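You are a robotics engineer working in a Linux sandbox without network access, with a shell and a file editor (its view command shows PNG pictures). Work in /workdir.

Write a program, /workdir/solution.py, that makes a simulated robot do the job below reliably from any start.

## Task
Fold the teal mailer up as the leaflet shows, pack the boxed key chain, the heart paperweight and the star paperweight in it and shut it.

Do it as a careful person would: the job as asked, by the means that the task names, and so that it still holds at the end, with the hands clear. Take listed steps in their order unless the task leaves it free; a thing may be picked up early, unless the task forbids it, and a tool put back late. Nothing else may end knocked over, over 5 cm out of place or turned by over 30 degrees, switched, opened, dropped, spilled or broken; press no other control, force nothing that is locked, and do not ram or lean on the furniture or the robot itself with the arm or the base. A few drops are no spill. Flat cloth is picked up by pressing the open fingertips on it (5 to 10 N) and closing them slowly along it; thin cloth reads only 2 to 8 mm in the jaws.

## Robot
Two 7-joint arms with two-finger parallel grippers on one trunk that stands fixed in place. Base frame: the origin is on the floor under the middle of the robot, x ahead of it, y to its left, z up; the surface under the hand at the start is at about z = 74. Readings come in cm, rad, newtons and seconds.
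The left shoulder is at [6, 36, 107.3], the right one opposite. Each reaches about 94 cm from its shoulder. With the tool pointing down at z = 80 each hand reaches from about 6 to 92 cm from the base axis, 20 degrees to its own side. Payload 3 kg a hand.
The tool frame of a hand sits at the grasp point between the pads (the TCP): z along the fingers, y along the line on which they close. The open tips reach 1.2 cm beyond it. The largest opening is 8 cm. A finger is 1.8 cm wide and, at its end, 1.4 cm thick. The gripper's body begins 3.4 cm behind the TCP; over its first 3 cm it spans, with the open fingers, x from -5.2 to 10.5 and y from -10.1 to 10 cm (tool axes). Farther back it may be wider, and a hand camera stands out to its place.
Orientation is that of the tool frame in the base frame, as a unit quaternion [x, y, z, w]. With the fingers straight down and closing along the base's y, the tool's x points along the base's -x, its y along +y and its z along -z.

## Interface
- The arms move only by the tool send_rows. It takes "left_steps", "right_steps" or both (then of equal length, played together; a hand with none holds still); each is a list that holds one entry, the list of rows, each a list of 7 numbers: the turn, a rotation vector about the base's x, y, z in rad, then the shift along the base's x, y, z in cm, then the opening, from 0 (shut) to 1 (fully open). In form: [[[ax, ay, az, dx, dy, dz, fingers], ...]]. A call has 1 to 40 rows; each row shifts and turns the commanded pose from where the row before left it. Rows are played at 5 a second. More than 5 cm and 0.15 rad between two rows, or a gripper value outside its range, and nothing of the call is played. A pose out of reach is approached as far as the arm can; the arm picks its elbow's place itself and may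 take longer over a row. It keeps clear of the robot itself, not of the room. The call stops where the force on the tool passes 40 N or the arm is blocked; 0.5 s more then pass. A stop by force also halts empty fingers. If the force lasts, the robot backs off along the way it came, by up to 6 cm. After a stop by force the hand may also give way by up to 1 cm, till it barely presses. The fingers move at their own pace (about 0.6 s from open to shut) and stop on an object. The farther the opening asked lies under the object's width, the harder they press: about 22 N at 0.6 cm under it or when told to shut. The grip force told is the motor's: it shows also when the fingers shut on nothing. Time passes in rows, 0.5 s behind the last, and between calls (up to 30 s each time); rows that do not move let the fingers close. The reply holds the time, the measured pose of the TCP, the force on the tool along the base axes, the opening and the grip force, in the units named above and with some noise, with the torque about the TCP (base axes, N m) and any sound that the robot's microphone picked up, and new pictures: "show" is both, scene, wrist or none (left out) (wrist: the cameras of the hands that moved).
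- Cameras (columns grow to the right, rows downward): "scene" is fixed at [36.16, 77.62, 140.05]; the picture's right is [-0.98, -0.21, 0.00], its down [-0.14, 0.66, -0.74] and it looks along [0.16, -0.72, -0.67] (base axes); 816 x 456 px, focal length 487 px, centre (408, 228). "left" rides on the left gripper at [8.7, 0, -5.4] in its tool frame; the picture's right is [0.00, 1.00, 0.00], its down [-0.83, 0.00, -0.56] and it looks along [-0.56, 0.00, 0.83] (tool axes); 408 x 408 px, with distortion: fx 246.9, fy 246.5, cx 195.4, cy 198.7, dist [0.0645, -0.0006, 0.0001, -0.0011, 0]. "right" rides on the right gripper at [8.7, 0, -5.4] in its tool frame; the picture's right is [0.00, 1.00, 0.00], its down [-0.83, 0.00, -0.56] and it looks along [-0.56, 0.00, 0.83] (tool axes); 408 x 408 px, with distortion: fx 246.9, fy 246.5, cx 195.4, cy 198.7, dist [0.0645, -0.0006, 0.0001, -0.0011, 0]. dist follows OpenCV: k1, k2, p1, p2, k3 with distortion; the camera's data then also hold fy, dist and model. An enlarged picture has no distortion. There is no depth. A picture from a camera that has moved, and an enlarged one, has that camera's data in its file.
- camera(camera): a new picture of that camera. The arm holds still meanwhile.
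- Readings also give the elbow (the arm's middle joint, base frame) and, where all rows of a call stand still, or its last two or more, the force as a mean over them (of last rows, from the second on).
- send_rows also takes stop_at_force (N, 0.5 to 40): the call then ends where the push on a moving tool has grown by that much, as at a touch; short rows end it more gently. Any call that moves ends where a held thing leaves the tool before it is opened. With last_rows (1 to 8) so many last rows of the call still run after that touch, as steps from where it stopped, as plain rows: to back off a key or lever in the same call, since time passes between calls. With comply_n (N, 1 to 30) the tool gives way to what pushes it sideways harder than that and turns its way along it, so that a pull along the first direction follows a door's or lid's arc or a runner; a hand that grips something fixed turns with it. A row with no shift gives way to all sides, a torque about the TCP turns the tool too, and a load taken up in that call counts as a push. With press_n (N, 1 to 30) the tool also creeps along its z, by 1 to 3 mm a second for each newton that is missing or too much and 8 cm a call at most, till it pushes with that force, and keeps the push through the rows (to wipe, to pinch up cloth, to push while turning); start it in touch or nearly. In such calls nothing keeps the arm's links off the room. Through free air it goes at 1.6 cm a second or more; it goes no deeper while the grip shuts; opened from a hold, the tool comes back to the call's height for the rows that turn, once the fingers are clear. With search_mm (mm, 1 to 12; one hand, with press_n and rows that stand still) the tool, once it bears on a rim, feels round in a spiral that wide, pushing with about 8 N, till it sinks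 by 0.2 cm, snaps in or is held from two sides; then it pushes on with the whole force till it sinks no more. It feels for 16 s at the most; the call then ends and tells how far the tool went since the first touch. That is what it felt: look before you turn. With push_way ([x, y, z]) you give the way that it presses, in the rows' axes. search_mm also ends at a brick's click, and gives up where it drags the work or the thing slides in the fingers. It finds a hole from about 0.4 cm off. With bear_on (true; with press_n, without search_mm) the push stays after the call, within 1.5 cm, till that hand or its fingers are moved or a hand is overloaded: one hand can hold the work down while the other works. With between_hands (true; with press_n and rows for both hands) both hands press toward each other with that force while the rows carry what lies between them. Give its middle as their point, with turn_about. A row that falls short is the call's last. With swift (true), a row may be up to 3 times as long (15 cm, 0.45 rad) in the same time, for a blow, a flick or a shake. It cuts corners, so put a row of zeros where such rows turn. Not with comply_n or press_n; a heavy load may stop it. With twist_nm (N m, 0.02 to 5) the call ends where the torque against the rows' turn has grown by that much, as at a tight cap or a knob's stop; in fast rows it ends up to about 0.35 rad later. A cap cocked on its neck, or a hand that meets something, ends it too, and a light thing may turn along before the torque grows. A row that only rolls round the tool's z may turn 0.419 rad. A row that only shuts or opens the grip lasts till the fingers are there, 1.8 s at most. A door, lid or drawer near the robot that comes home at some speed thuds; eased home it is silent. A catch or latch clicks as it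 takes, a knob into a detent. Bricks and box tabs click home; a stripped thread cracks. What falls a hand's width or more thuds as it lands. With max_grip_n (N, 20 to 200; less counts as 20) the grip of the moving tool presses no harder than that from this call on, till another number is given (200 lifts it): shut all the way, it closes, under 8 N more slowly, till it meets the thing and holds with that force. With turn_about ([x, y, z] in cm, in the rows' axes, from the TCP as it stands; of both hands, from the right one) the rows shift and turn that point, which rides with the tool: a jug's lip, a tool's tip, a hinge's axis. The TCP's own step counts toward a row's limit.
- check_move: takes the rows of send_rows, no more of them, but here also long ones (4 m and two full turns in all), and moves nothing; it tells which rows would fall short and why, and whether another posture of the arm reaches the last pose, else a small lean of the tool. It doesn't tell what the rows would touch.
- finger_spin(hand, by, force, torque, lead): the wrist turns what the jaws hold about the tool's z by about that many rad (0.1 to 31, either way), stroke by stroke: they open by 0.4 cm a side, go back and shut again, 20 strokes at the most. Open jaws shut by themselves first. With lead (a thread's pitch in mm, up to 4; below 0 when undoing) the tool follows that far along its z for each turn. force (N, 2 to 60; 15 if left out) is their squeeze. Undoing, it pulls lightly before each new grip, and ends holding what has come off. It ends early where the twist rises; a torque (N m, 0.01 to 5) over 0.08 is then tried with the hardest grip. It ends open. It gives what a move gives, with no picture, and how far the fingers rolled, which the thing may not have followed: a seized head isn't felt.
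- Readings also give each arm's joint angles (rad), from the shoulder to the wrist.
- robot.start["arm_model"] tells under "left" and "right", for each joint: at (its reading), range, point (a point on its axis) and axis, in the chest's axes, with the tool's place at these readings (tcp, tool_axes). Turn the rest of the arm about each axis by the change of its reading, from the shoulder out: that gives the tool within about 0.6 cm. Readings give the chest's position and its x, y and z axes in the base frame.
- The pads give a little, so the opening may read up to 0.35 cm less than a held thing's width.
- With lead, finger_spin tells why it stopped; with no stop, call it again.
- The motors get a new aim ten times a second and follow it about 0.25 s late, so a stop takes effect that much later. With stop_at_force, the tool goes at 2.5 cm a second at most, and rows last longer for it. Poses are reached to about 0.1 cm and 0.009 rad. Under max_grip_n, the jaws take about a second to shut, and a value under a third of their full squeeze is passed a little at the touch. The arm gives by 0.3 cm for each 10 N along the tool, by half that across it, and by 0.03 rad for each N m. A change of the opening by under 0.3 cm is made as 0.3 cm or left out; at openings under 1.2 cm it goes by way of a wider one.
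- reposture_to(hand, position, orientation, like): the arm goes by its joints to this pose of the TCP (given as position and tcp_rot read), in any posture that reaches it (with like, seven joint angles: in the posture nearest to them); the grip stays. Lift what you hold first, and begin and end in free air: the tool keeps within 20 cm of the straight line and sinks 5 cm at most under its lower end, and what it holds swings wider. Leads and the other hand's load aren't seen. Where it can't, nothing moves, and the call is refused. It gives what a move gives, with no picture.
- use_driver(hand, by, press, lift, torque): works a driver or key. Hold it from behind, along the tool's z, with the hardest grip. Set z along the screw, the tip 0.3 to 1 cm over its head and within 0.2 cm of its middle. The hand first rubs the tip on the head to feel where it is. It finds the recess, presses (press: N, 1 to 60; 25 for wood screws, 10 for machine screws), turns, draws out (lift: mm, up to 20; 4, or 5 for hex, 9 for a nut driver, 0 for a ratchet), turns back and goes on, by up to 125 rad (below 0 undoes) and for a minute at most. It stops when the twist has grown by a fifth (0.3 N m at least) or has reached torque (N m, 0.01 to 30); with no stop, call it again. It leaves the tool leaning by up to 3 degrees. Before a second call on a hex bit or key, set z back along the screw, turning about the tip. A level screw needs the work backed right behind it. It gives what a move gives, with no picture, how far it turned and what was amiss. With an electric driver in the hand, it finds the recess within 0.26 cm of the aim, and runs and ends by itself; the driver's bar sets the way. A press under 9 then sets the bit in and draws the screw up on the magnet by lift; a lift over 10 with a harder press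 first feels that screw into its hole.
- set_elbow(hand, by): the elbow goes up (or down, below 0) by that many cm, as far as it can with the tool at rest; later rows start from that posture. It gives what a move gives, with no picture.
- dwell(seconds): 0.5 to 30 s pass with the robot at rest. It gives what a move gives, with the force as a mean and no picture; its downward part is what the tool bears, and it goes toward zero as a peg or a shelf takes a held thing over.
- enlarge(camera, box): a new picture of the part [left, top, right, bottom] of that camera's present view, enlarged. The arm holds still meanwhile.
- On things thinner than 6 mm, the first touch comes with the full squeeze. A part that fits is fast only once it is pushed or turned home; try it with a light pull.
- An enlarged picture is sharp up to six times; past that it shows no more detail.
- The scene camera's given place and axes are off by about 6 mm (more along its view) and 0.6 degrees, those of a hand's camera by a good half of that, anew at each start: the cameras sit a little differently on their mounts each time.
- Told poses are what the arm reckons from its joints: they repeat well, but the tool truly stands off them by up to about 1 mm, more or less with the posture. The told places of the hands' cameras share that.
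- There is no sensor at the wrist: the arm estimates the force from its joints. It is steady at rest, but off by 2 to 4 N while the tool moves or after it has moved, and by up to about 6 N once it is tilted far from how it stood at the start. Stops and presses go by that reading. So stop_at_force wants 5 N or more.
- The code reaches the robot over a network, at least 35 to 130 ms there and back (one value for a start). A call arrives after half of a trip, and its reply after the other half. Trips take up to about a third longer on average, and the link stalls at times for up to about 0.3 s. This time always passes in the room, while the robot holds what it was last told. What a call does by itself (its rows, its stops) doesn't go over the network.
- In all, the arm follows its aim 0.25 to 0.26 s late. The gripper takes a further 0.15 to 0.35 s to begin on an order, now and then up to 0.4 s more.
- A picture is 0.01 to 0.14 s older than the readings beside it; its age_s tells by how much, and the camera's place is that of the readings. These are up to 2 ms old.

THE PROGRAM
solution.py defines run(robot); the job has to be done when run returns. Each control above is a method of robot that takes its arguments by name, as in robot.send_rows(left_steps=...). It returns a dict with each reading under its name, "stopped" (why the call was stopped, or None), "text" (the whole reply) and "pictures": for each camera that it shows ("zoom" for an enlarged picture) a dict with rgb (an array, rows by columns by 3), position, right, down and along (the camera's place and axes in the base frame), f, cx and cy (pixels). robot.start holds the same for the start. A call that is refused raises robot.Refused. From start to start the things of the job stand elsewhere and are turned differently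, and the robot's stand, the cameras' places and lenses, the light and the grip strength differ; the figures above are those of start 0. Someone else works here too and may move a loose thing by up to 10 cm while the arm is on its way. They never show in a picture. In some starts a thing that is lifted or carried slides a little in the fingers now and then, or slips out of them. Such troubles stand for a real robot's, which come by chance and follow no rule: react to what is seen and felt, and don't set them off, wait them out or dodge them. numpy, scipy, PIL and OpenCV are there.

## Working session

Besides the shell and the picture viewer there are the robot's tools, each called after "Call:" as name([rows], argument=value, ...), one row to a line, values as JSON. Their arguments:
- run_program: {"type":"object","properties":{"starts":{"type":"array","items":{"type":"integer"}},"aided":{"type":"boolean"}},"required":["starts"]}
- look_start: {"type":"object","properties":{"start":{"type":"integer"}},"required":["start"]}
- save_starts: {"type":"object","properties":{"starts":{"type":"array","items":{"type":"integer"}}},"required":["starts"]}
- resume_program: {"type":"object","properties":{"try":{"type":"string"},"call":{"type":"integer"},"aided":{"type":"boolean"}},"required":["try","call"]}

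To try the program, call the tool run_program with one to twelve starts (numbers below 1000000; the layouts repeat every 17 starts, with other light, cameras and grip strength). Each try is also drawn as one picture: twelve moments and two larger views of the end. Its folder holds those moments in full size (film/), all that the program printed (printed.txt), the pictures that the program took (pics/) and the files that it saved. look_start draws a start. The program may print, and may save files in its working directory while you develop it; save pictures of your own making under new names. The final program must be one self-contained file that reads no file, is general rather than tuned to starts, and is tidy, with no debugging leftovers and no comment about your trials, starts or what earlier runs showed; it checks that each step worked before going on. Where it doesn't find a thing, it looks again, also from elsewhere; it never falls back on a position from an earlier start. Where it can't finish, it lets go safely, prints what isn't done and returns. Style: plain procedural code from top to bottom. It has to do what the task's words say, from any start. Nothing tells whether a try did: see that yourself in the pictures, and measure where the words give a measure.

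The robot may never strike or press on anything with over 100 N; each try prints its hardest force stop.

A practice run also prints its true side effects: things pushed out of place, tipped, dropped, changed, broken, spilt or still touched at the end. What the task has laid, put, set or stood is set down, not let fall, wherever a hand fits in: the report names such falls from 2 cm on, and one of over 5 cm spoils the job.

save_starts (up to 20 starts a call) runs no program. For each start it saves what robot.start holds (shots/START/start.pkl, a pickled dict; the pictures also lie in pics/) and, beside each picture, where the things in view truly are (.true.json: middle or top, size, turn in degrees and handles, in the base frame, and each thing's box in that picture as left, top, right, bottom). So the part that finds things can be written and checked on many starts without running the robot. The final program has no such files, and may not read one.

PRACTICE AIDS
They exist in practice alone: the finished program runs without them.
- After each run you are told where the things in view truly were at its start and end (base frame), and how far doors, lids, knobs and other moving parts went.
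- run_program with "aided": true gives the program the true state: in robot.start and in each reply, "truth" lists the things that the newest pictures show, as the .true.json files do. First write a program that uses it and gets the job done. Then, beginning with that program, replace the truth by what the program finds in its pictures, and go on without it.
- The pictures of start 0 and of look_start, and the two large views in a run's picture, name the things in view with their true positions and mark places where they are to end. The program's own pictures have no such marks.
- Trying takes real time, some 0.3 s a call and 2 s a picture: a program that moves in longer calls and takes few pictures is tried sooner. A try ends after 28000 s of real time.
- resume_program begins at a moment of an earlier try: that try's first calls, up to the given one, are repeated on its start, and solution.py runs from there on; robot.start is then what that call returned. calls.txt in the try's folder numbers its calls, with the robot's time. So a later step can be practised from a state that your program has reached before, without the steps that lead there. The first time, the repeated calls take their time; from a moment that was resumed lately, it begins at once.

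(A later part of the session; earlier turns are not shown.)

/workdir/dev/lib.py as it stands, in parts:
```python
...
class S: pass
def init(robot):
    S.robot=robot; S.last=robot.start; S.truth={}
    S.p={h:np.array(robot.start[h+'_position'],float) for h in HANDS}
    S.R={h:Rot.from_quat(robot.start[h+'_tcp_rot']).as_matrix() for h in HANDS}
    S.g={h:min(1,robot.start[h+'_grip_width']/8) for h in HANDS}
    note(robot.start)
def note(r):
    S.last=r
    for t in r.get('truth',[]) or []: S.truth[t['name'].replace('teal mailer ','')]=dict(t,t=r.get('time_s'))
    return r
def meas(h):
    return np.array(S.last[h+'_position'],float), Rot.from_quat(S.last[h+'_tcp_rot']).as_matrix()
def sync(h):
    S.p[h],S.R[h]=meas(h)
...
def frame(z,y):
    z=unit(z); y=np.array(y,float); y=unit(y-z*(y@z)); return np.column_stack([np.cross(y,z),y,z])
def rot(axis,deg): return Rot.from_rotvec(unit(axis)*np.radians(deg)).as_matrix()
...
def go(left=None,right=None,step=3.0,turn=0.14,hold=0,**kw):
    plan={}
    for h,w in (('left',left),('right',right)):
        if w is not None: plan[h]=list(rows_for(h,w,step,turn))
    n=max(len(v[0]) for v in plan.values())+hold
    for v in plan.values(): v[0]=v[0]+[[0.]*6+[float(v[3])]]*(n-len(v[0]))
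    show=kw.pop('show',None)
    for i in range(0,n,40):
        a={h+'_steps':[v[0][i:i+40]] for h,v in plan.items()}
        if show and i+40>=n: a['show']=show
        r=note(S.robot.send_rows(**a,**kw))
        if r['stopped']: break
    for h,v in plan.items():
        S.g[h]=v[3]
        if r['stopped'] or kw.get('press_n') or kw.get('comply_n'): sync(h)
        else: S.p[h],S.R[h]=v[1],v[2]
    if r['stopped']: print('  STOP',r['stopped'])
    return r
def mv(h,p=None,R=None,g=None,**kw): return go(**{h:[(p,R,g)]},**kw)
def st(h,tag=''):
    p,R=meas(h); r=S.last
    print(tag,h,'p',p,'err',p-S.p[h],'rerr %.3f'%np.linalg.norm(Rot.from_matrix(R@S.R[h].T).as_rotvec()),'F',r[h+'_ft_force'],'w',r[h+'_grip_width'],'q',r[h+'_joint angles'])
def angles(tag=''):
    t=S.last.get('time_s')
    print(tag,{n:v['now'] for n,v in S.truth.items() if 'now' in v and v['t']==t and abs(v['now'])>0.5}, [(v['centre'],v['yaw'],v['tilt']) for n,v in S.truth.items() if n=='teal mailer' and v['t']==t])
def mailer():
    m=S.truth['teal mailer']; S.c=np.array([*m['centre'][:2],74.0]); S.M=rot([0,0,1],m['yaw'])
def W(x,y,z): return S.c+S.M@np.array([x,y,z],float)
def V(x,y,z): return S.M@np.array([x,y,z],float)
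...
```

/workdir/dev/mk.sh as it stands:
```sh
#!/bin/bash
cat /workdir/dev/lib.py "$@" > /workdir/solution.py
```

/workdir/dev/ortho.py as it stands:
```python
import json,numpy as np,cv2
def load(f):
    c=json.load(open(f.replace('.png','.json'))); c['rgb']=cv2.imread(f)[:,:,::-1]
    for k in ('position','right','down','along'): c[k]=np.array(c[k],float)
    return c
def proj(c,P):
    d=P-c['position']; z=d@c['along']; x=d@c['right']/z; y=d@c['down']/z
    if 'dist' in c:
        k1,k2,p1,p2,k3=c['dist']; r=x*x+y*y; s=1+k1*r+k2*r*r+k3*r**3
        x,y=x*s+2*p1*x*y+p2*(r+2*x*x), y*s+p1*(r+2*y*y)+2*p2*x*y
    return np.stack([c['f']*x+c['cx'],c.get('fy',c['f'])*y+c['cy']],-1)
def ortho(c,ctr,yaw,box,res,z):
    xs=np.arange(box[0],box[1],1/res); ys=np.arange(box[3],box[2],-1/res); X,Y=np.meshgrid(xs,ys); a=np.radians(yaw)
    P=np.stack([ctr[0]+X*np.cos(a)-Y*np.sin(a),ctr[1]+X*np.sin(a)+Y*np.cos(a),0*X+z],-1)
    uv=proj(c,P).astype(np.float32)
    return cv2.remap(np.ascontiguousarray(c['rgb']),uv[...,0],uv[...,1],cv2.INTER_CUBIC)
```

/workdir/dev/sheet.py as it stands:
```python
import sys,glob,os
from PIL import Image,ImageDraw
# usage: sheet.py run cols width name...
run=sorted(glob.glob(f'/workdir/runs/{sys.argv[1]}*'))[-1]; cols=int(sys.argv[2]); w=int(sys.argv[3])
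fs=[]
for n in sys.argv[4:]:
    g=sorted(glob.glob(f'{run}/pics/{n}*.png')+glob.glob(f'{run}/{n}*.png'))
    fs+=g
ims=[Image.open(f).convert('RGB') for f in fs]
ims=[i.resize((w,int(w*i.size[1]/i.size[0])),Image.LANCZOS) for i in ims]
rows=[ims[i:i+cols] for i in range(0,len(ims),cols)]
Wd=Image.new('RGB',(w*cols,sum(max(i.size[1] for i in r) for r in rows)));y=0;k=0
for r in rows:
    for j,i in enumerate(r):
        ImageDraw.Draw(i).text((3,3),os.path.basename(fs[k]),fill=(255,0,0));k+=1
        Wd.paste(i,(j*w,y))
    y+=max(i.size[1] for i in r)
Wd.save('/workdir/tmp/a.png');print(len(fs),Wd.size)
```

View /workdir/tmp/a.png

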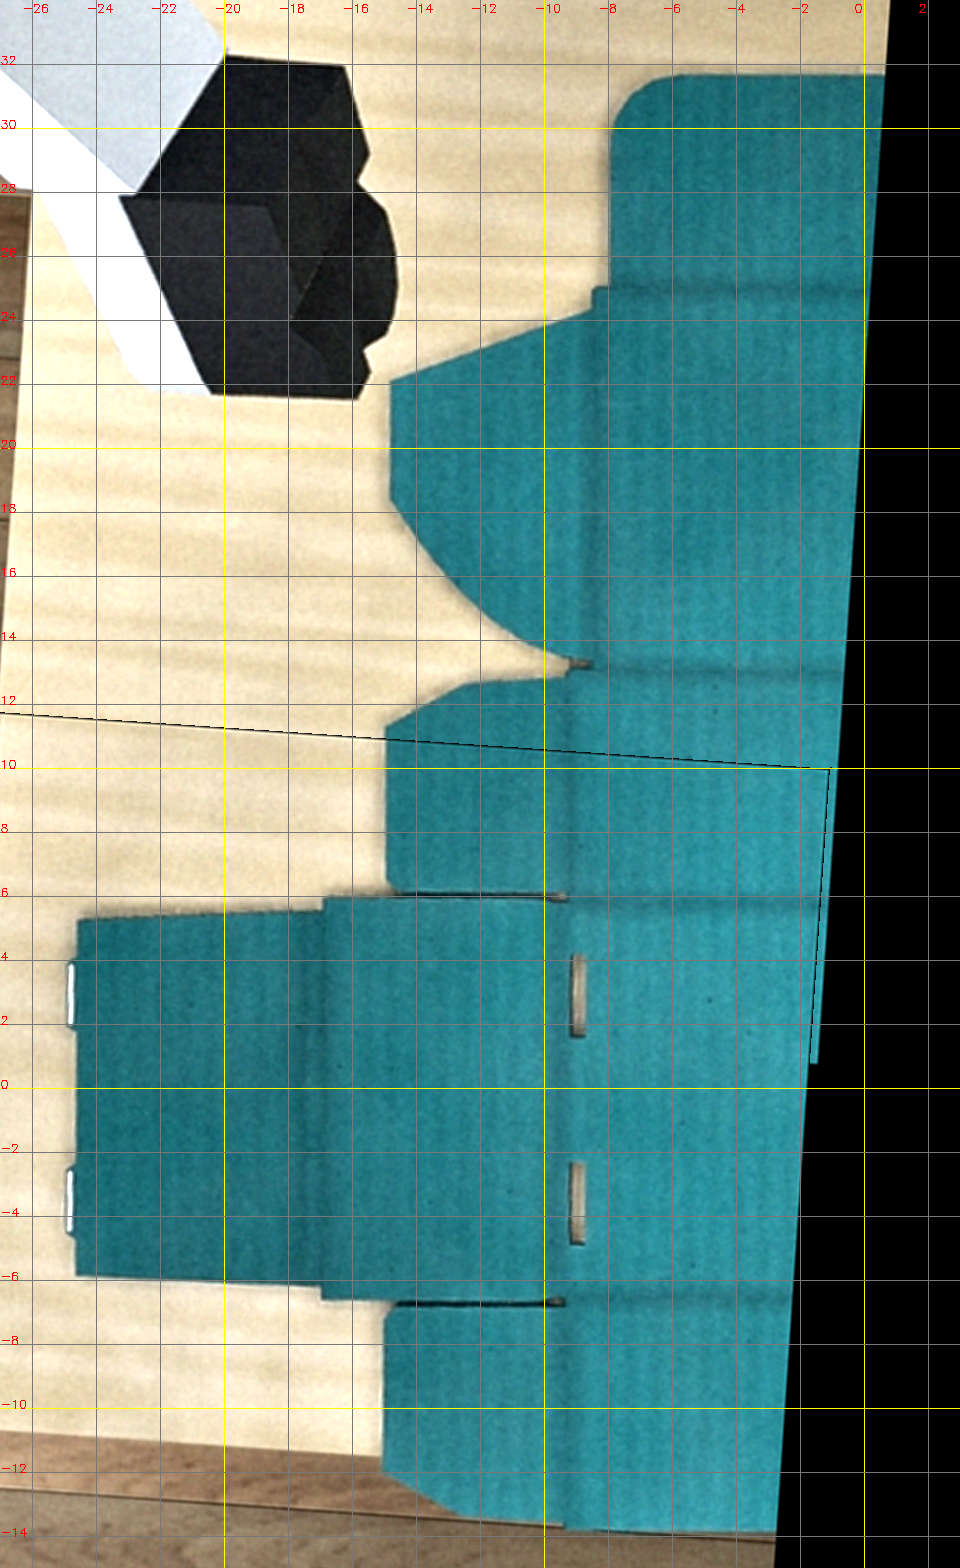

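```bash
cd /workdir
cat > dev/e2.py <<'E'
def arc(h,hinge,out,r,a0,a1,off,n=None):
    n=n or max(1,int(abs(a1-a0)/6)); way=[]
    for a in np.radians(np.linspace(a0,a1,n+1)[1:]):
        way.append((hinge+out*r*np.cos(a)+np.array([0,0,r*np.sin(a)])+off,None,None))
    return way
def look(tag):
    note(S.robot.camera(camera='scene')); angles(tag)
def run(robot):
    init(robot); mailer()
    RL=rot(V(0,1,0),-20)@frame([0,0,-1],V(0,1,0))
    if RL[:,0]@V(-1,0,0)<0: RL=RL@rot([0,0,1],180)
    print(RL)
    RL=rot(V(1,0,0),-15)@frame([0,0,-1],V(1,0,0))
    RL=rot(V(1,0,0),-15)@rot(V(0,1,0),-10)@frame([0,0,-1],V(-1,0,0))
    print(RL)
    mv('left',W(-7,4,6),RL,0); st('left')
    mv('left',W(-7,4,2.5)); st('left')
    mv('left',W(-7,4,1),step=0.15,stop_at_force=10); st('left')
    RR=frame([0,0,-1],V(-1,0,0))
    mv('right',W(6,-15,6),RR,0); st('right')
    mv('right',W(6,-15,2)); st('right')
    mv('right',W(6,-15,0.8),step=0.1,stop_at_force=5); st('right')
    look('a')
    z=S.p['right'][2]-74
    mv('right',W(6,-15,z+0.08)); st('right')
    mv('right',W(6,-13.5,z+0.08),step=0.1,stop_at_force=6); st('right'); st('left')
    look('b')
    p0=S.p['right'].copy(); hinge=W(6,-6.15,0.14); out=V(0,-1,0); off=p0-(hinge+out*7.35)+V(0,0.05,0)
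    a0=0
    for a in (10,20,30):
        go(right=arc('right',hinge,out,7.35,a0,a,off)); st('right',a); angles('nopic'); look(a); a0=a
E
dev/mk.sh dev/e2.py
```

```text
(no output)
```

Call:
run_program(starts=[5], aided=true)

```text
start 5: the program ran to its end; ended at 21 s after 16 calls; force stops 0; side effects: mailer is still touched; picture: runs/004_start5/film.png
truly, at the start (base frame, cm): teal mailer middle [54.3, 14.5, 74.1], turned -102.0 degrees; boxed key chain middle [56.8, -20.0, 74.8], turned 84.0 degrees; teal mailer inside top [54.7, 14.4, 74.3], turned -102.0 degrees; heart paperweight middle [41.5, -18.0, 74.8], turned 46.0 degrees; star paperweight middle [41.9, -26.7, 74.8], turned -82.0 degrees; teal mailer back wall middle [63.9, 12.5, 74.1], turned to -0.0 degrees (shut 90.0, open 0.0); teal mailer left back ear middle [66.4, 24.5, 74.1], turned to 0.0 degrees (shut 90.0, open 0.0); teal mailer left outer wall middle [57.2, 27.7, 74.1], turned to 0.0 degrees (shut 90.0, open 0.0); teal mailer front wall middle [44.8, 16.6, 74.1], turned to 0.0 degrees (shut 90.0, open 0.0); teal mailer left wall top middle [58.0, 31.6, 74.1], turned to 0.0 degrees (shut 90.0, open 0.0); teal mailer lid middle [73.4, 10.5, 74.1], turned to -0.0 degrees (shut 90.0, open 0.0); teal mailer right back ear middle [61.2, 0.5, 74.1], turned to 0.0 degrees (shut 90.0, open 0.0); teal mailer right outer wall middle [51.5, 1.3, 74.1], turned to -0.0 degrees (shut 90.0, open 0.0); teal mailer left front ear middle [47.4, 28.5, 74.1], turned to -0.0 degrees (shut 90.0, open 0.0); teal mailer left lid wing middle [75.8, 21.6, 74.1], turned to 0.0 degrees (shut 90.0, open 0.0); teal mailer right inner wall middle [49.9, -6.4, 74.1], turned to 0.0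 degrees (shut 90.0, open 0.0)
truly, at the end (base frame, cm): teal mailer middle [55.1, 14.4, 74.1], turned -100.0 degrees; teal mailer inside top [55.5, 14.3, 74.3], turned -100.0 degrees; teal mailer left outer wall middle [57.5, 27.7, 74.2], turned to 0.0 degrees (shut 90.0, open 0.0); teal mailer front wall middle [45.5, 16.1, 74.2], turned to 1.0 degrees (shut 90.0, open 0.0); teal mailer left back ear middle [66.8, 24.7, 74.2], turned to 0.0 degrees (shut 90.0, open 0.0); teal mailer right front ear middle [43.4, 4.0, 74.2], turned to 0.0 degrees (shut 90.0, open 0.0); teal mailer back wall middle [64.7, 12.6, 74.1], turned to -0.0 degrees (shut 90.0, open 0.0); teal mailer left wall top middle [58.2, 31.6, 74.2], turned to -0.0 degrees (shut 90.0, open 0.0); teal mailer left front ear middle [47.7, 28.2, 74.2], turned to 0.0 degrees (shut 90.0, open 0.0); teal mailer left inner wall middle [58.9, 35.4, 74.2], turned to -0.0 degrees (shut 90.0, open 0.0); teal mailer right outer wall middle [52.7, 1.1, 74.2], turned to 0.0 degrees (shut 90.0, open 0.0); teal mailer left lid wing middle [76.3, 22.2, 74.2], turned to 0.0 degrees (shut 90.0, open 0.0); teal mailer lid middle [74.2, 10.9, 74.2], turned to 0.0 degrees (shut 90.0, open 0.0); teal mailer right wall top middle [52.0, -2.8, 74.2], turned to -0.0 degrees (shut 90.0, open 0.0); teal mailer right back ear middle [62.4, 0.6, 74.2], turned to 0.0 degrees (shut 90.0, open 0.0); teal mailer right inner wall middle [51.3, -6.7, 74.2], turned to -0.0 degrees (shut 90.0, open 0.0)
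truly, parts that move: teal mailer back wall turns from 90 (shut) to 0 (open) degrees: -0 at the start, -0 to -0 on the way, -0 at the end; teal mailer left back ear turns from 90 (shut) to 0 (open) degrees: 0 at the start, 0 to 0 on the way, 0 at the end; teal mailer left outer wall turns from 90 (shut) to 0 (open) degrees: 0 at the start, 0 to 0 on the way, 0 at the end; teal mailer front wall turns from 90 (shut) to 0 (open) degrees: 0 at the start, 0 to 1 on the way, 1 at the end; teal mailer left wall top turns from 90 (shut) to 0 (open) degrees: 0 at the start, 0 to 0 on the way, -0 at the end; teal mailer lid turns from 90 (shut) to 0 (open) degrees: -0 at the start, -0 to -0 on the way, 0 at the end; teal mailer right back ear turns from 90 (shut) to 0 (open) degrees: 0 at the start, 0 to 0 on the way, 0 at the end; teal mailer right outer wall turns from 90 (shut) to 0 (open) degrees: -0 at the start, -0 to -0 on the way, 0 at the end
]
[[-0.94  0.16 -0.29]
 [ 0.2   0.97 -0.12]
 [ 0.26 -0.17 -0.95]]
 left p [59.69 20.53 79.97] err [ 0.02  0.01 -0.03] rerr 0.004 F [1.8, -0.1, 0.5] w 0.0 q [0.14, 0.583, 0.099, 1.965, 0.169, 0.86, -0.082]
 left p [59.69 20.53 76.41] err [ 0.02  0.01 -0.09] rerr 0.005 F [0.6, 0.3, 0.3] w 0.0 q [0.141, 0.66, 0.099, 1.948, 0.169, 0.801, -0.089]
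  STOP stopped in row 9 (left hand): the force on the tool changed by as much as was asked; the commanded pose now lies on the row's line, as far along as the tool got
 left p [59.72 20.53 75.84] err [0. 0. 0.] rerr 0.000 F [-1.4, 1.5, 3.3] w 0.0 q [0.143, 0.674, 0.099, 1.943, 0.168, 0.791, -0.087]
 right p [38.29 11.76 80.01] err [-0.09  0.01  0.01] rerr 0.005 F [-0.1, -0.5, 0.5] w 0.0 q [0.735, 0.548, 0.229, 2.1, -0.244, 0.52, 1.353]
 right p [38.33 11.75 76.03] err [-0.05  0.    0.03] rerr 0.003 F [1.3, 1.2, 0.0] w 0.0 q [0.759, 0.639, 0.195, 2.073, -0.272, 0.452, 1.37]
  STOP stopped in row 11 (right hand): the force on the tool changed by as much as was asked; the commanded pose now lies on the row's line, as far along as the tool got
 right p [38.28 11.73 75.24] err [0. 0. 0.] rerr 0.000 F [1.2, -0.6, 1.2] w 0.0 q [0.766, 0.658, 0.188, 2.068, -0.276, 0.438, 1.375]
a {} [([54.4, 14.5, 74.1], -102.0, 0)]
 right p [38.43 11.77 75.34] err [0.05 0.02 0.02] rerr 0.000 F [0.5, -1.3, 0.3] w 0.0 q [0.764, 0.658, 0.188, 2.065, -0.276, 0.443, 1.372]
 right p [39.87 11.5  75.35] err [0.02 0.06 0.03] rerr 0.000 F [-2.1, -0.9, 1.6] w 0.0 q [0.744, 0.668, 0.188, 2.042, -0.271, 0.456, 1.344]
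 left p [59.75 20.54 75.88] err [0.03 0.01 0.04] rerr 0.000 F [-0.1, 1.8, 2.2] w 0.0 q [0.143, 0.672, 0.099, 1.943, 0.168, 0.792, -0.089]
b {} [([55.0, 14.4, 74.1], -101.0, 0)]
10 right p [40.11 11.41 76.59] err [ 0.1   0.01 -0.01] rerr 0.002 F [-0.9, 0.0, -0.4] w 0.0 q [0.735, 0.641, 0.197, 2.051, -0.262, 0.475, 1.335]
nopic {'front wall': 1.0} [([55.1, 14.4, 74.1], -100.0, 0)]
10 {'front wall': 1.0} [([55.1, 14.4, 74.1], -100.0, 0)]
20 right p [40.4  11.35 77.79] err [ 0.07  0.01 -0.04] rerr 0.002 F [0.4, -0.1, -0.3] w 0.0 q [0.724, 0.614, 0.204, 2.054, -0.253, 0.496, 1.323]
nopic {'front wall': 1.0} [([55.1, 14.4, 74.1], -100.0, 0)]
20 {'front wall': 1.0} [([55.1, 14.4, 74.1], -100.0, 0)]
30 right p [40.92 11.26 79.01] err [0.06 0.04 0.02] rerr 0.002 F [0.0, 0.0, 0.0] w 0.0 q [0.71, 0.59, 0.213, 2.054, -0.243, 0.52, 1.307]
nopic {'front wall': 1.0} [([55.1, 14.4, 74.1], -100.0, 0)]
30 {'front wall': 1.0} [([55.1, 14.4, 74.1], -100.0, 0)]
```

```bash
cd /workdir && cat >> dev/lib.py <<'E'
def arc(hinge,out,r,a0,a1,off,n=None):
    n=n or max(1,int(abs(a1-a0)/6)); way=[]
    for a in np.radians(np.linspace(a0,a1,n+1)[1:]):
        way.append((hinge+out*r*np.cos(a)+np.array([0,0,r*np.sin(a)])+off,None,None))
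    return way
def look(tag='',cam='scene'):
    note(S.robot.camera(camera=cam)); angles(tag)
def brief(tag=''):
    r=S.last; t=r.get('time_s'); m=S.truth['teal mailer']
    print(tag,'FL',r['left_ft_force'],'FR',r['right_ft_force'],{n.replace('left ','L').replace('right ','R'):v['now'] for n,v in S.truth.items() if 'now' in v and v['t']==t and abs(v['now'])>0.5},m['centre'],m['yaw'],m['tilt'])
E
cat > dev/e3.py <<'E'
def run(robot):
    init(robot); mailer()
    RL=rot(V(1,0,0),-15)@frame([0,0,-1],V(-1,0,0))
    mv('left',W(0,4,6),RL,1)
    mv('left',W(0,4,2.5))
    mv('left',W(0,4,1),step=0.15,stop_at_force=8); st('left')
    mv('left',S.p['left']-[0,0,0.5],step=0.2,hold=2); st('left')
    RR=frame([0,0,-1],V(-1,0,0))
    mv('right',W(4,-15,12),RR,0)
    mv('right',W(4,-15,2))
    mv('right',W(4,-15,0.8),step=0.1,stop_at_force=5); st('right')
    look('a'); mailer()
    z=S.p['right'][2]-74
    mv('right',W(4,-15,z+0.02)); st('right')
    for y in (-14.5,-14.4,-14.3,-14.2):
        mv('right',W(4,y,z+0.02),step=0.1,hold=2); brief(y)
    p0=S.p['right'].copy(); hinge=W(4,-6.15,0.14); out=V(0,-1,0); off=p0-(hinge+out*7.35)
    a0=0
    for a in (3,6,10,20,30):
        go(right=arc(hinge,out,7.35,a0,a,off)); brief(a); a0=a
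    look()
    mv('right',S.p['right']+V(0,-3,3)); brief('off'); mailer()
    RR=frame([0,0,-1],V(0,-1,0))
    mv('right',W(4,-16,6),RR,0); st('right')
    mv('right',W(4,-16,z+0.02)); st('right')
    for y in (-15.1,-15,-14.9,-14.8,-14.7):
        mv('right',W(4,y,z+0.02),step=0.1,hold=2); brief(y)
    p0=S.p['right'].copy(); hinge=W(4,-6.15,0.14); out=V(0,-1,0); off=p0-(hinge+out*7.35)
    a0=0
    for a in (3,6,10,20,30,45):
        go(right=arc(hinge,out,7.35,a0,a,off)); brief(a); a0=a
    look()
    mv('right',S.p['right']+V(0,-4,0)); brief('off')
E
dev/mk.sh dev/e3.py
```

```text
(no output)
```

Call:
run_program(starts=[5], aided=true)

```text
start 5: the program ran to its end; ended at 43 s after 35 calls; force stops 0; side effects: mailer is still touched; picture: runs/005_start5/film.png
truly, at the start (base frame, cm): teal mailer middle [54.3, 14.5, 74.1], turned -102.0 degrees; boxed key chain middle [56.8, -20.0, 74.8], turned 84.0 degrees; teal mailer inside top [54.7, 14.4, 74.3], turned -102.0 degrees; heart paperweight middle [41.5, -18.0, 74.8], turned 46.0 degrees; star paperweight middle [41.9, -26.7, 74.8], turned -82.0 degrees; teal mailer back wall middle [63.9, 12.5, 74.1], turned to -0.0 degrees (shut 90.0, open 0.0); teal mailer left back ear middle [66.4, 24.5, 74.1], turned to 0.0 degrees (shut 90.0, open 0.0); teal mailer left outer wall middle [57.2, 27.7, 74.1], turned to 0.0 degrees (shut 90.0, open 0.0); teal mailer front wall middle [44.8, 16.6, 74.1], turned to 0.0 degrees (shut 90.0, open 0.0); teal mailer left wall top middle [58.0, 31.6, 74.1], turned to 0.0 degrees (shut 90.0, open 0.0); teal mailer lid middle [73.4, 10.5, 74.1], turned to -0.0 degrees (shut 90.0, open 0.0); teal mailer right back ear middle [61.2, 0.5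, 74.1], turned to 0.0 degrees (shut 90.0, open 0.0); teal mailer right outer wall middle [51.5, 1.3, 74.1], turned to -0.0 degrees (shut 90.0, open 0.0); teal mailer left front ear middle [47.4, 28.5, 74.1], turned to -0.0 degrees (shut 90.0, open 0.0); teal mailer left lid wing middle [75.8, 21.6, 74.1], turned to 0.0 degrees (shut 90.0, open 0.0); teal mailer right inner wall middle [49.9, -6.4, 74.1], turned to 0.0 degrees (shut 90.0, open 0.0)
truly, at the end (base frame, cm): teal mailer middle [54.4, 14.5, 74.1], turned -102.0 degrees; teal mailer inside top [54.8, 14.4, 74.3], turned -102.0 degrees; heart paperweight middle [41.5, -18.0, 74.8], turned 46.0 degrees; teal mailer back wall middle [64.0, 12.5, 74.1], turned to 0.0 degrees (shut 90.0, open 0.0); teal mailer right inner wall middle [49.9, -6.4, 74.2], turned to -0.0 degrees (shut 90.0, open 0.0); teal mailer right wall top middle [50.7, -2.6, 74.2], turned to -0.0 degrees (shut 90.0, open 0.0); teal mailer right back ear middle [61.3, 0.5, 74.1], turned to 0.0 degrees (shut 90.0, open 0.0); teal mailer left back ear middle [66.4, 24.5, 74.1], turned to 0.0 degrees (shut 90.0, open 0.0); teal mailer front wall middle [44.8, 16.6, 74.1], turned to -0.0 degrees (shut 90.0, open 0.0); teal mailer right outer wall middle [51.6, 1.3, 74.1], turned to 0.0 degrees (shut 90.0, open 0.0); teal mailer left outer wall middle [57.2, 27.7, 74.1], turned to 0.0 degrees (shut 90.0, open 0.0); teal mailer lid middle [73.4, 10.4, 74.1], turned to -0.0 degrees (shut 90.0, open 0.0); teal mailer right front ear middle [42.4, 4.5, 74.1], turned to 0.0 degrees (shut 90.0, open 0.0); teal mailer left wall top middle [58.0, 31.6, 74.2], turned to -0.0 degrees (shut 90.0, open 0.0); teal mailer left front ear middle [47.5, 28.5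, 74.2], turned to 0.0 degrees (shut 90.0, open 0.0); teal mailer right lid wing middle [71.0, -0.7, 74.1], turned to 0.0 degrees (shut 90.0, open 0.0)
truly, parts that move: teal mailer back wall turns from 90 (shut) to 0 (open) degrees: -0 at the start, -0 to -0 on the way, 0 at the end; teal mailer left back ear turns from 90 (shut) to 0 (open) degrees: 0 at the start, 0 to 0 on the way, 0 at the end; teal mailer left outer wall turns from 90 (shut) to 0 (open) degrees: 0 at the start, 0 to 0 on the way, 0 at the end; teal mailer front wall turns from 90 (shut) to 0 (open) degrees: 0 at the start, 0 to 0 on the way, -0 at the end; teal mailer left wall top turns from 90 (shut) to 0 (open) degrees: 0 at the start, 0 to 0 on the way, -0 at the end; teal mailer lid turns from 90 (shut) to 0 (open) degrees: -0 at the start, -0 to -0 on the way, -0 at the end; teal mailer right back ear turns from 90 (shut) to 0 (open) degrees: 0 at the start, 0 to 0 on the way, 0 at the end; teal mailer right outer wall turns from 90 (shut) to 0 (open) degrees: -0 at the start, -0 to -0 on the way, 0 at the end
69] err [0.01 0.01 0.48] rerr 0.003 F [-4.7, 2.4, 12.1] w 8.0 q [0.297, 0.695, 0.099, 1.901, -0.03, 0.805, 0.192]
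 right p [48.22 -6.35 80.98] err [  9.42 -20.06   6.18] rerr 0.099 F [0.5, -1.8, 0.8] w 0.0 q [0.386, 0.401, 0.204, 2.327, -0.192, 0.431, 0.859]
a {} [([54.4, 14.5, 74.1], -102.0, 0)]
 right p [48.33 -6.39 80.98] err [  9.43 -20.1    6.16] rerr 0.099 F [0.1, -1.3, -0.1] w 0.0 q [0.384, 0.401, 0.204, 2.325, -0.192, 0.433, 0.857]
-14.5 FL [-2.3, 2.6, 11.6] FR [0.1, -0.7, 0.2] {} [54.4, 14.5, 74.1] -102.0 0
-14.4 FL [-2.4, 2.7, 11.5] FR [0.0, -0.5, 0.4] {} [54.4, 14.5, 74.1] -102.0 0
-14.3 FL [-2.4, 2.7, 11.5] FR [-0.6, -0.2, 0.0] {} [54.4, 14.5, 74.1] -102.0 0
-14.2 FL [-2.3, 2.7, 11.5] FR [-0.3, 0.0, -0.2] {} [54.4, 14.5, 74.1] -102.0 0
3 FL [-2.0, 2.6, 11.2] FR [-0.2, -1.0, 0.2] {} [54.4, 14.5, 74.1] -102.0 0
6 FL [-2.5, 2.7, 11.7] FR [0.5, -1.1, -0.3] {} [54.4, 14.5, 74.1] -102.0 0
10 FL [-1.9, 2.6, 11.0] FR [1.0, 0.2, 0.6] {} [54.4, 14.5, 74.1] -102.0 0
20 FL [-2.3, 3.1, 11.4] FR [0.9, -1.0, -0.7] {} [54.4, 14.5, 74.1] -102.0 0
30 FL [-2.1, 2.5, 11.0] FR [0.0, -0.3, -0.1] {} [54.4, 14.5, 74.1] -102.0 0
 {} [([54.4, 14.5, 74.1], -102.0, 0)]
off FL [-1.8, 2.7, 10.6] FR [0.0, 0.2, -0.2] {} [54.4, 14.5, 74.1] -102.0 0
 right p [47.36 -6.11 86.17] err [  9.44 -20.02   6.17] rerr 0.102 F [0.5, -1.1, -0.6] w 0.0 q [0.138, 0.281, 0.466, 2.36, -0.241, 0.541, -0.667]
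 right p [47.36 -6.09 81.06] err [  9.44 -20.     6.24] rerr 0.099 F [0.3, 0.0, -0.1] w 0.0 q [0.197, 0.414, 0.386, 2.34, -0.358, 0.44, -0.579]
-15.1 FL [-2.3, 2.6, 11.4] FR [-0.8, 0.5, 0.3] {} [54.4, 14.5, 74.1] -102.0 0
-15 FL [-2.3, 2.6, 11.5] FR [-0.2, 0.4, 0.3] {} [54.4, 14.5, 74.1] -102.0 0
-14.9 FL [-2.2, 2.6, 11.6] FR [-0.2, -0.1, -0.4] {} [54.4, 14.5, 74.1] -102.0 0
-14.8 FL [-2.2, 2.6, 11.5] FR [-0.1, 0.5, -0.6] {} [54.4, 14.5, 74.1] -102.0 0
-14.7 FL [-2.2, 2.7, 11.4] FR [-0.4, 0.4, -0.5] {} [54.4, 14.5, 74.1] -102.0 0
3 FL [-2.1, 2.8, 11.4] FR [0.0, 0.1, -0.5] {} [54.4, 14.5, 74.1] -102.0 0
6 FL [-2.0, 2.7, 11.2] FR [0.4, -0.2, -0.3] {} [54.4, 14.5, 74.1] -102.0 0
10 FL [-2.0, 2.4, 11.1] FR [-0.1, -0.1, -0.5] {} [54.4, 14.5, 74.1] -102.0 0
20 FL [-2.4, 3.0, 11.8] FR [-0.4, -1.1, -0.4] {} [54.4, 14.5, 74.1] -102.0 0
30 FL [-1.8, 2.4, 10.7] FR [-1.3, 0.3, 0.8] {} [54.4, 14.5, 74.1] -102.0 0
45 FL [-2.2, 3.1, 11.5] FR [-0.2, 0.1, -1.1] {} [54.4, 14.5, 74.1] -102.0 0
 {} [([54.4, 14.5, 74.1], -102.0, 0)]
off FL [-1.6, 2.4, 10.8] FR [-0.2, -0.5, -0.8] {} [54.4, 14.5, 74.1] -102.0 0
```

```bash
cd /workdir; head -c 1500 $(ls -d runs/* | tail -1)/printed.txt
```

```text
  STOP stopped in row 8 (left hand): the force on the tool changed by as much as was asked; the commanded pose now lies on the row's line, as far along as the tool got
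 left p [58.25 13.61 75.71] err [0. 0. 0.] rerr 0.000 F [-0.9, 2.2, 1.0] w 8.0 q [0.297, 0.695, 0.099, 1.899, -0.03, 0.808, 0.192]
 left p [58.26 13.62 75.69] err [0.01 0.01 0.48] rerr 0.003 F [-4.7, 2.4, 12.1] w 8.0 q [0.297, 0.695, 0.099, 1.901, -0.03, 0.805, 0.192]
 right p [48.22 -6.35 80.98] err [  9.42 -20.06   6.18] rerr 0.099 F [0.5, -1.8, 0.8] w 0.0 q [0.386, 0.401, 0.204, 2.327, -0.192, 0.431, 0.859]
a {} [([54.4, 14.5, 74.1], -102.0, 0)]
 right p [48.33 -6.39 80.98] err [  9.43 -20.1    6.16] rerr 0.099 F [0.1, -1.3, -0.1] w 0.0 q [0.384, 0.401, 0.204, 2.325, -0.192, 0.433, 0.857]
-14.5 FL [-2.3, 2.6, 11.6] FR [0.1, -0.7, 0.2] {} [54.4, 14.5, 74.1] -102.0 0
-14.4 FL [-2.4, 2.7, 11.5] FR [0.0, -0.5, 0.4] {} [54.4, 14.5, 74.1] -102.0 0
-14.3 FL [-2.4, 2.7, 11.5] FR [-0.6, -0.2, 0.0] {} [54.4, 14.5, 74.1] -102.0 0
-14.2 FL [-2.3, 2.7, 11.5] FR [-0.3, 0.0, -0.2] {} [54.4, 14.5, 74.1] -102.0 0
3 FL [-2.0, 2.6, 11.2] FR [-0.2, -1.0, 0.2] {} [54.4, 14.5, 74.1] -102.0 0
6 FL [-2.5, 2.7, 11.7] FR [0.5, -1.1, -0.3] {} [54.4, 14.5, 74.1] -102.0 0
10 FL [-1.9, 2.6, 11.0] FR [1.0, 0.2, 0.6] {} [54.4, 14.5, 74.1] -102.0 0
20 FL [-2.3, 3.1, 11.4] FR [0.9, -1.0, -0.7] {} [54.4, 14.5, 74.1] -102.0 0
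30 FL [-2.1, 2.5, 11.0] FR [0.0, -0.3, -0.1] {} [54.4, 14.5, 74.1] -102.0 0
 {} [([54.4, 14.5, 74.1], -102.0, 0)]
off F
```

```bash
cd /workdir && python3 - <<'E'
s=open('dev/lib.py').read()
s=s.replace("""    if r['stopped']: print('  STOP',r['stopped'])
""","""        if not r['stopped'] and np.linalg.norm(meas(h)[0]-S.p[h])>1.2:
            print('  SHORT',h,meas(h)[0]-S.p[h],extra(r)); sync(h)
    if r['stopped']: print('  STOP',r['stopped'][:90])
    x=extra(r)
    if x and not r['stopped']: print('  TEXT',x[:300])
""")
s+='''
def extra(r):
    return ' | '.join(l for l in r['text'].split('\\n') if not l.startswith(('time_s','left_','right_','chest','left joints','right joints','truth')))
'''
open('dev/lib.py','w').write(s)
s=open('dev/e3.py').read()
s=s.replace("@frame([0,0,-1],V(-1,0,0))\n    mv('left'","@frame([0,0,-1],V(1,0,0))\n    mv('left'").replace('W(4,','W(0,')
s=s.replace("    look('a')","    print(S.last['text']);look('a')")
open('dev/e3.py','w').write(s)
E
dev/mk.sh dev/e3.py
```

```text
(no output)
```

Call:
run_program(starts=[9], aided=true)

```text
start 9: the program ran to its end; ended at 44 s after 35 calls; force stops 1, the hardest at 40 N; side effects: mailer is still touched; picture: runs/006_start9/film.png
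truly, at the start (base frame, cm): teal mailer middle [56.5, 16.8, 74.1], turned 1.0 degrees; boxed key chain middle [43.6, -11.7, 74.8], turned -73.0 degrees; teal mailer inside top [56.5, 17.2, 74.3], turned 1.0 degrees; heart paperweight middle [42.2, -21.9, 74.8], turned 13.0 degrees; star paperweight middle [63.8, -19.8, 74.8], turned 103.0 degrees; teal mailer left back ear middle [44.1, 26.3, 74.1], turned to 0.0 degrees (shut 90.0, open 0.0); teal mailer left outer wall middle [43.0, 16.7, 74.1], turned to 0.0 degrees (shut 90.0, open 0.0); teal mailer back wall middle [56.4, 26.6, 74.1], turned to -0.0 degrees (shut 90.0, open 0.0); teal mailer left wall top middle [39.0, 16.6, 74.1], turned to 0.0 degrees (shut 90.0, open 0.0); teal mailer left lid wing middle [44.9, 36.1, 74.1], turned to 0.0 degrees (shut 90.0, open 0.0); teal mailer left inner wall middle [35.1, 16.6, 74.1], turned to 0.0 degrees (shut 90.0, open 0.0); teal mailer left front ear middle [44.3, 7.0, 74.1], turned to -0.0 degrees (shut 90.0, open 0.0); teal mailer lid middle [56.3, 36.2, 74.1], turned to -0.0 degrees (shut 90.0, open 0.0); teal mailer front wall middle [56.6, 7.0, 74.1], turned to 0.0 degrees (shut 90.0, open 0.0); teal mailer right back ear middle [68.7, 26.6, 74.1], turned to 0.0 degrees (shut 90.0, open 0.0); teal mailer right outer wall middle [70.0, 16.9, 74.1], turned to 0.0 degrees (shut 90.0, open 0.0)
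truly, at the end (base frame, cm): teal mailer middle [56.5, 16.9, 74.1], turned 1.0 degrees; boxed key chain middle [43.6, -11.7, 74.8], turned -73.0 degrees; teal mailer inside top [56.5, 17.3, 74.3], turned 1.0 degrees; heart paperweight middle [42.2, -21.9, 74.8], turned 13.0 degrees; teal mailer back wall middle [56.4, 26.7, 74.1], turned to 0.0 degrees (shut 90.0, open 0.0); teal mailer front wall middle [56.7, 7.1, 74.2], turned to 0.4 degrees (shut 90.0, open 0.0); teal mailer left back ear middle [44.2, 26.4, 74.2], turned to 0.0 degrees (shut 90.0, open 0.0); teal mailer right back ear middle [68.7, 26.7, 74.2], turned to 0.0 degrees (shut 90.0, open 0.0); teal mailer left outer wall middle [43.0, 16.7, 74.2], turned to 0.0 degrees (shut 90.0, open 0.0); teal mailer right outer wall middle [70.0, 17.1, 74.2], turned to 0.0 degrees (shut 90.0, open 0.0); teal mailer right front ear middle [68.9, 7.4, 74.2], turned to 0.0 degrees (shut 90.0, open 0.0); teal mailer left front ear middle [44.4, 7.1, 74.2], turned to -0.0 degrees (shut 90.0, open 0.0); teal mailer lid middle [56.3, 36.3, 74.2], turned to -0.0 degrees (shut 90.0, open 0.0); teal mailer left wall top middle [39.1, 16.7, 74.2], turned to -0.0 degrees (shut 90.0, open 0.0); teal mailer right wall top middle [74.0, 17.1, 74.2], turned to -0.0 degrees (shut 90.0, open 0.0); teal mailer left lid wing middle [44.9, 36.2, 74.2], turned to 0.0 degrees (shut 90.0, open 0.0)
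truly, parts that move: teal mailer left back ear turns from 90 (shut) to 0 (open) degrees: 0 at the start, 0 to 0 on the way, 0 at the end; teal mailer left outer wall turns from 90 (shut) to 0 (open) degrees: 0 at the start, 0 to 0 on the way, 0 at the end; teal mailer back wall turns from 90 (shut) to 0 (open) degrees: -0 at the start, -0 to -0 on the way, 0 at the end; teal mailer left wall top turns from 90 (shut) to 0 (open) degrees: 0 at the start, 0 to 0 on the way, -0 at the end; teal mailer left lid wing turns from 90 (shut) to 0 (open) degrees: 0 at the start, 0 to 0 on the way, 0 at the end; teal mailer left inner wall turns from 90 (shut) to 0 (open) degrees: 0 at the start, 0 to 0 on the way, 0 at the end; teal mailer left front ear turns from 90 (shut) to 0 (open) degrees: -0 at the start, -0 to -0 on the way, -0 at the end; teal mailer lid turns from 90 (shut) to 0 (open) degrees: -0 at the start, -0 to -0 on the way, -0 at the end
] 1.0 0
-14.4 FL [0.1, 1.4, 1.6] FR [-0.2, -1.0, 1.1] {} [56.5, 16.8, 74.1] 1.0 0
-14.3 FL [0.1, 1.5, 1.4] FR [0.1, -2.0, 1.8] {} [56.5, 16.8, 74.1] 1.0 0
-14.2 FL [0.2, 1.7, 1.6] FR [-0.6, -1.4, 1.7] {} [56.5, 16.9, 74.1] 1.0 0
3 FL [0.1, 1.4, 0.8] FR [-0.9, -0.8, 0.6] {} [56.5, 16.9, 74.1] 1.0 0
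6 FL [-0.1, 1.4, 1.5] FR [-0.5, -0.5, 0.4] {} [56.5, 16.9, 74.1] 1.0 0
10 FL [0.2, 1.4, 1.3] FR [-0.4, -0.6, 0.5] {} [56.5, 16.9, 74.1] 1.0 0
20 FL [-0.2, 1.3, 1.1] FR [-0.6, -0.8, 0.3] {} [56.5, 16.9, 74.1] 1.0 0
30 FL [0.0, 1.0, 0.9] FR [-0.7, -0.7, 0.0] {} [56.5, 16.9, 74.2] 1.0 0
 {} [([56.5, 16.9, 74.1], 1.0, 0)]
off FL [0.2, 1.5, 0.4] FR [-0.5, 0.0, -0.4] {} [56.5, 16.9, 74.1] 1.0 0
 right p [56.8   0.89 79.94] err [ 0.02 -0.01 -0.06] rerr 0.001 F [-1.0, -1.2, 0.7] w 0.0 q [0.082, 0.752, 0.571, 1.869, -0.609, 0.702, -2.15]
  STOP stopped in row 2 (right hand): the force on the tool passed its limit at 40 N (the reading
 right p [56.8   0.89 75.2 ] err [0. 0. 0.] rerr 0.000 F [-0.7, -1.3, 1.5] w 0.96 q [0.127, 0.848, 0.511, 1.827, -0.658, 0.648, -2.119]
  TEXT stops so far: 1, the hardest at 40 N
-15.1 FL [0.4, 1.8, 0.8] FR [-0.7, -0.6, 0.3] {} [56.5, 16.9, 74.1] 1.0 0
  TEXT stops so far: 1, the hardest at 40 N
-15 FL [0.4, 1.6, 0.8] FR [-0.8, -0.4, 0.1] {} [56.5, 16.9, 74.1] 1.0 0
  TEXT stops so far: 1, the hardest at 40 N
-14.9 FL [0.1, 1.6, 0.7] FR [-0.4, -0.8, 0.2] {} [56.5, 16.9, 74.1] 1.0 0
  TEXT stops so far: 1, the hardest at 40 N
-14.8 FL [0.2, 1.8, 0.9] FR [-0.5, -0.8, 0.1] {} [56.5, 16.9, 74.1] 1.0 0
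  TEXT stops so far: 1, the hardest at 40 N
-14.7 FL [0.4, 1.7, 0.8] FR [-0.5, -0.9, 0.1] {} [56.5, 16.9, 74.1] 1.0 0
  TEXT stops so far: 1, the hardest at 40 N
3 FL [0.2, 1.7, 0.5] FR [-1.0, -0.3, -0.2] {} [56.5, 16.9, 74.1] 1.0 0
  TEXT stops so far: 1, the hardest at 40 N
6 FL [0.3, 1.4, 0.6] FR [-0.4, -0.7, -0.3] {} [56.5, 16.9, 74.1] 1.0 0
  TEXT stops so far: 1, the hardest at 40 N
10 FL [0.1, 1.5, 0.5] FR [-0.7, -0.2, -0.3] {} [56.5, 16.9, 74.1] 1.0 0
  TEXT stops so far: 1, the hardest at 40 N
20 FL [0.3, 1.5, 0.3] FR [-0.3, -0.9, -0.5] {} [56.5, 16.9, 74.1] 1.0 0
  TEXT stops so far: 1, the hardest at 40 N
30 FL [0.4, 1.6, 0.7] FR [-0.4, -0.7, -0.5] {} [56.5, 16.9, 74.1] 1.0 0
  TEXT stops so far: 1, the hardest at 40 N
45 FL [0.3, 1.6, 0.5] FR [-0.8, -2.0, 0.1] {} [56.5, 16.9, 74.1] 1.0 0
 {} [([56.5, 16.9, 74.1], 1.0, 0)]
  TEXT stops so far: 1, the hardest at 40 N
off FL [0.6, 1.8, 0.8] FR [-1.1, -0.1, 1.0] {} [56.5, 16.9, 74.1] 1.0 0
```

```bash
cd /workdir; head -c 3000 $(ls -d runs/* | tail -1)/printed.txt
```

```text
  STOP stopped in row 9 (left hand): the force on the tool changed by as much as was asked; the c
 left p [56.51 20.8  75.72] err [0. 0. 0.] rerr 0.000 F [-0.2, 1.3, 1.6] w 7.99 q [0.021, 0.564, 0.251, 2.276, 0.468, 0.278, -1.77]
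 left p [56.47 20.79 75.69] err [-0.04 -0.01  0.47] rerr 0.000 F [-3.4, 1.7, 13.1] w 7.99 q [0.023, 0.564, 0.251, 2.276, 0.466, 0.278, -1.766]
  STOP stopped in row 11 (right hand): the force on the tool changed by as much as was asked; the
 right p [56.82  1.87 75.19] err [0. 0. 0.] rerr 0.000 F [-0.4, 0.2, 1.8] w 0.0 q [0.384, 0.784, 0.257, 1.831, -0.335, 0.569, -0.735]
time_s: 15.3
left_position: [56.46, 20.8, 75.71]
left_tcp_rot: [0.695, 0.707, -0.092, 0.094]
left_ft_force: [-0.6, 1.5, 2.2]
left_moment: [0.03, -0.13, 0.07]
left_grip_width: 7.99
left_gripper_force: 0.0
left_joint angles: [0.023, 0.562, 0.251, 2.278, 0.464, 0.278, -1.765]
left_elbow: [29.59, 33.41, 129.79]
right_position: [56.82, 1.87, 75.19]
right_tcp_rot: [0.713, -0.701, -0.001, 0.0]
right_ft_force: [-0.4, 0.2, 1.8]
right_moment: [0.0, -0.03, 0.27]
right_grip_width: 0.0
right_gripper_force: 20.9
right_joint angles: [0.384, 0.784, 0.257, 1.831, -0.335, 0.569, -0.735]
right_elbow: [31.1, -23.6, 124.0]
right joints allow a turn about the tool's z of: [3.316, -3.316]
chest position: [-0.01, -0.0, 107.29]
chest axes: [[1.0, 0.0, 0.0001], [0.0, 1.0, 0.0], [-0.0001, 0.0, 1.0]]
stopped in row 11 (right hand): the force on the tool changed by as much as was asked; the commanded pose now lies on the row's line, as far along as the tool got
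a {} [([56.5, 16.8, 74.1], 1.0, 0)]
 right p [56.78  1.73 75.21] err [ 0.02 -0.07  0.  ] rerr 0.000 F [-0.1, 0.2, 1.3] w 0.0 q [0.382, 0.782, 0.257, 1.836, -0.335, 0.565, -0.737]
-14.5 FL [0.0, 1.5, 1.4] FR [-0.2, -1.1, 1.3] {} [56.5, 16.8, 74.1] 1.0 0
-14.4 FL [0.1, 1.4, 1.6] FR [-0.2, -1.0, 1.1] {} [56.5, 16.8, 74.1] 1.0 0
-14.3 FL [0.1, 1.5, 1.4] FR [0.1, -2.0, 1.8] {} [56.5, 16.8, 74.1] 1.0 0
-14.2 FL [0.2, 1.7, 1.6] FR [-0.6, -1.4, 1.7] {} [56.5, 16.9, 74.1] 1.0 0
3 FL [0.1, 1.4, 0.8] FR [-0.9, -0.8, 0.6] {} [56.5, 16.9, 74.1] 1.0 0
6 FL [-0.1, 1.4, 1.5] FR [-0.5, -0.5, 0.4] {} [56.5, 16.9, 74.1] 1.0 0
10 FL [0.2, 1.4, 1.3] FR [-0.4, -0.6, 0.5] {} [56.5, 16.9, 74.1] 1.0 0
20 FL [-0.2, 1.3, 1.1] FR [-0.6, -0.8, 0.3] {} [56.5, 16.9, 74.1] 1.0 0
30 FL [0.0, 1.0, 0.9] FR [-0.7, -0.7, 0.0] {} [56.5, 16.9, 74.2] 1.0 0
 {} [([56.5, 16.9, 74.1], 1.0, 0)]
off FL [0.2, 1.5, 0.4] FR [-0.5, 0.0, -0.4] {} [56.5, 16.9, 74.1] 1.0 0
 right p [56.8   0.89 79.94] err [ 0.02 -0.01 -0.06] rerr 0.001 F [-1.0, -1.2, 0.7] w 0.0 q [0.082, 0.752, 0.571, 1.869, -0.609, 0.702, -2.15]
  STOP stopped in row 2 (right hand): the force on the tool passed its limit at 40 N (the reading
 right p [56.8   0.89 75.2 ] err [0. 0. 0.] rerr 0.000 F [-0.7, -1.3, 1.5] w 0.96 q [0.127, 0.848, 0.511, 1.827, -0.658, 0.648, -2.119]
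  TEXT stops so far: 1, the hardest at 40 N
-15.1 FL [0.4, 1.8, 0.8] FR [-0.7, -0.6, 0.3] {} [56.5, 16.9, 74.1] 1.0 0
  TEXT stops so f
```

```bash
cd /workdir
python3 - <<'E'
s=open('dev/lib.py').read()
s=s.replace("'truth')))","'truth','stops so far')))")
open('dev/lib.py','w').write(s)
E
cat > dev/e3.py <<'E'
def run(robot):
    init(robot); mailer()
    RL=rot(V(1,0,0),-15)@frame([0,0,-1],V(1,0,0))
    RR=frame([0,0,-1],V(-1,0,0))
    go(left=[(W(0,4,6),RL,1)],right=[(W(0,-16,12),RR,0)])
    go(left=[(W(0,4,2.7),RL,1)],right=[(W(0,-15,2.5),RR,0)],step=1.5)
    z=1.22
    go(left=[(W(0,4,1.1),RL,1)],right=[(W(0,-15,z+0.02),RR,0)],step=0.2,hold=2); st('left'); st('right')
    look('a'); mailer()
    for y in (-14.45,-14.35,-14.25,-14.15):
        mv('right',W(0,y,z+0.02),step=0.1,hold=2); brief(y)
    p0=S.p['right'].copy(); hinge=W(0,-6.15,0.14); out=V(0,-1,0); off=p0-(hinge+out*7.35)
    a0=0
    for a in (3,6,10,20):
        go(right=arc(hinge,out,7.35,a0,a,off)); brief(a); a0=a
    mv('right',S.p['right']+V(0,-3,1)); brief('off'); mailer()
    RR=frame([0,0,-1],V(0,-1,0))
    mv('right',W(0,-18,6),RR,0)
    mv('right',W(0,-16,2.2),step=1.5)
    mv('right',W(0,-16,z+0.02),step=0.2); st('right')
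    for y in (-15.0,-14.9,-14.8,-14.7,-14.6):
        mv('right',W(0,y,z+0.02),step=0.1,hold=2); brief(y)
    p0=S.p['right'].copy(); hinge=W(0,-6.15,0.14); out=V(0,-1,0); off=p0-(hinge+out*7.35)
    a0=0
    for a in (3,6,10,20,30,45):
        go(right=arc(hinge,out,7.35,a0,a,off)); brief(a); a0=a
    look()
    mv('right',S.p['right']+V(0,-4,0)); brief('off')
E
dev/mk.sh dev/e3.py
```

```text
(no output)
```

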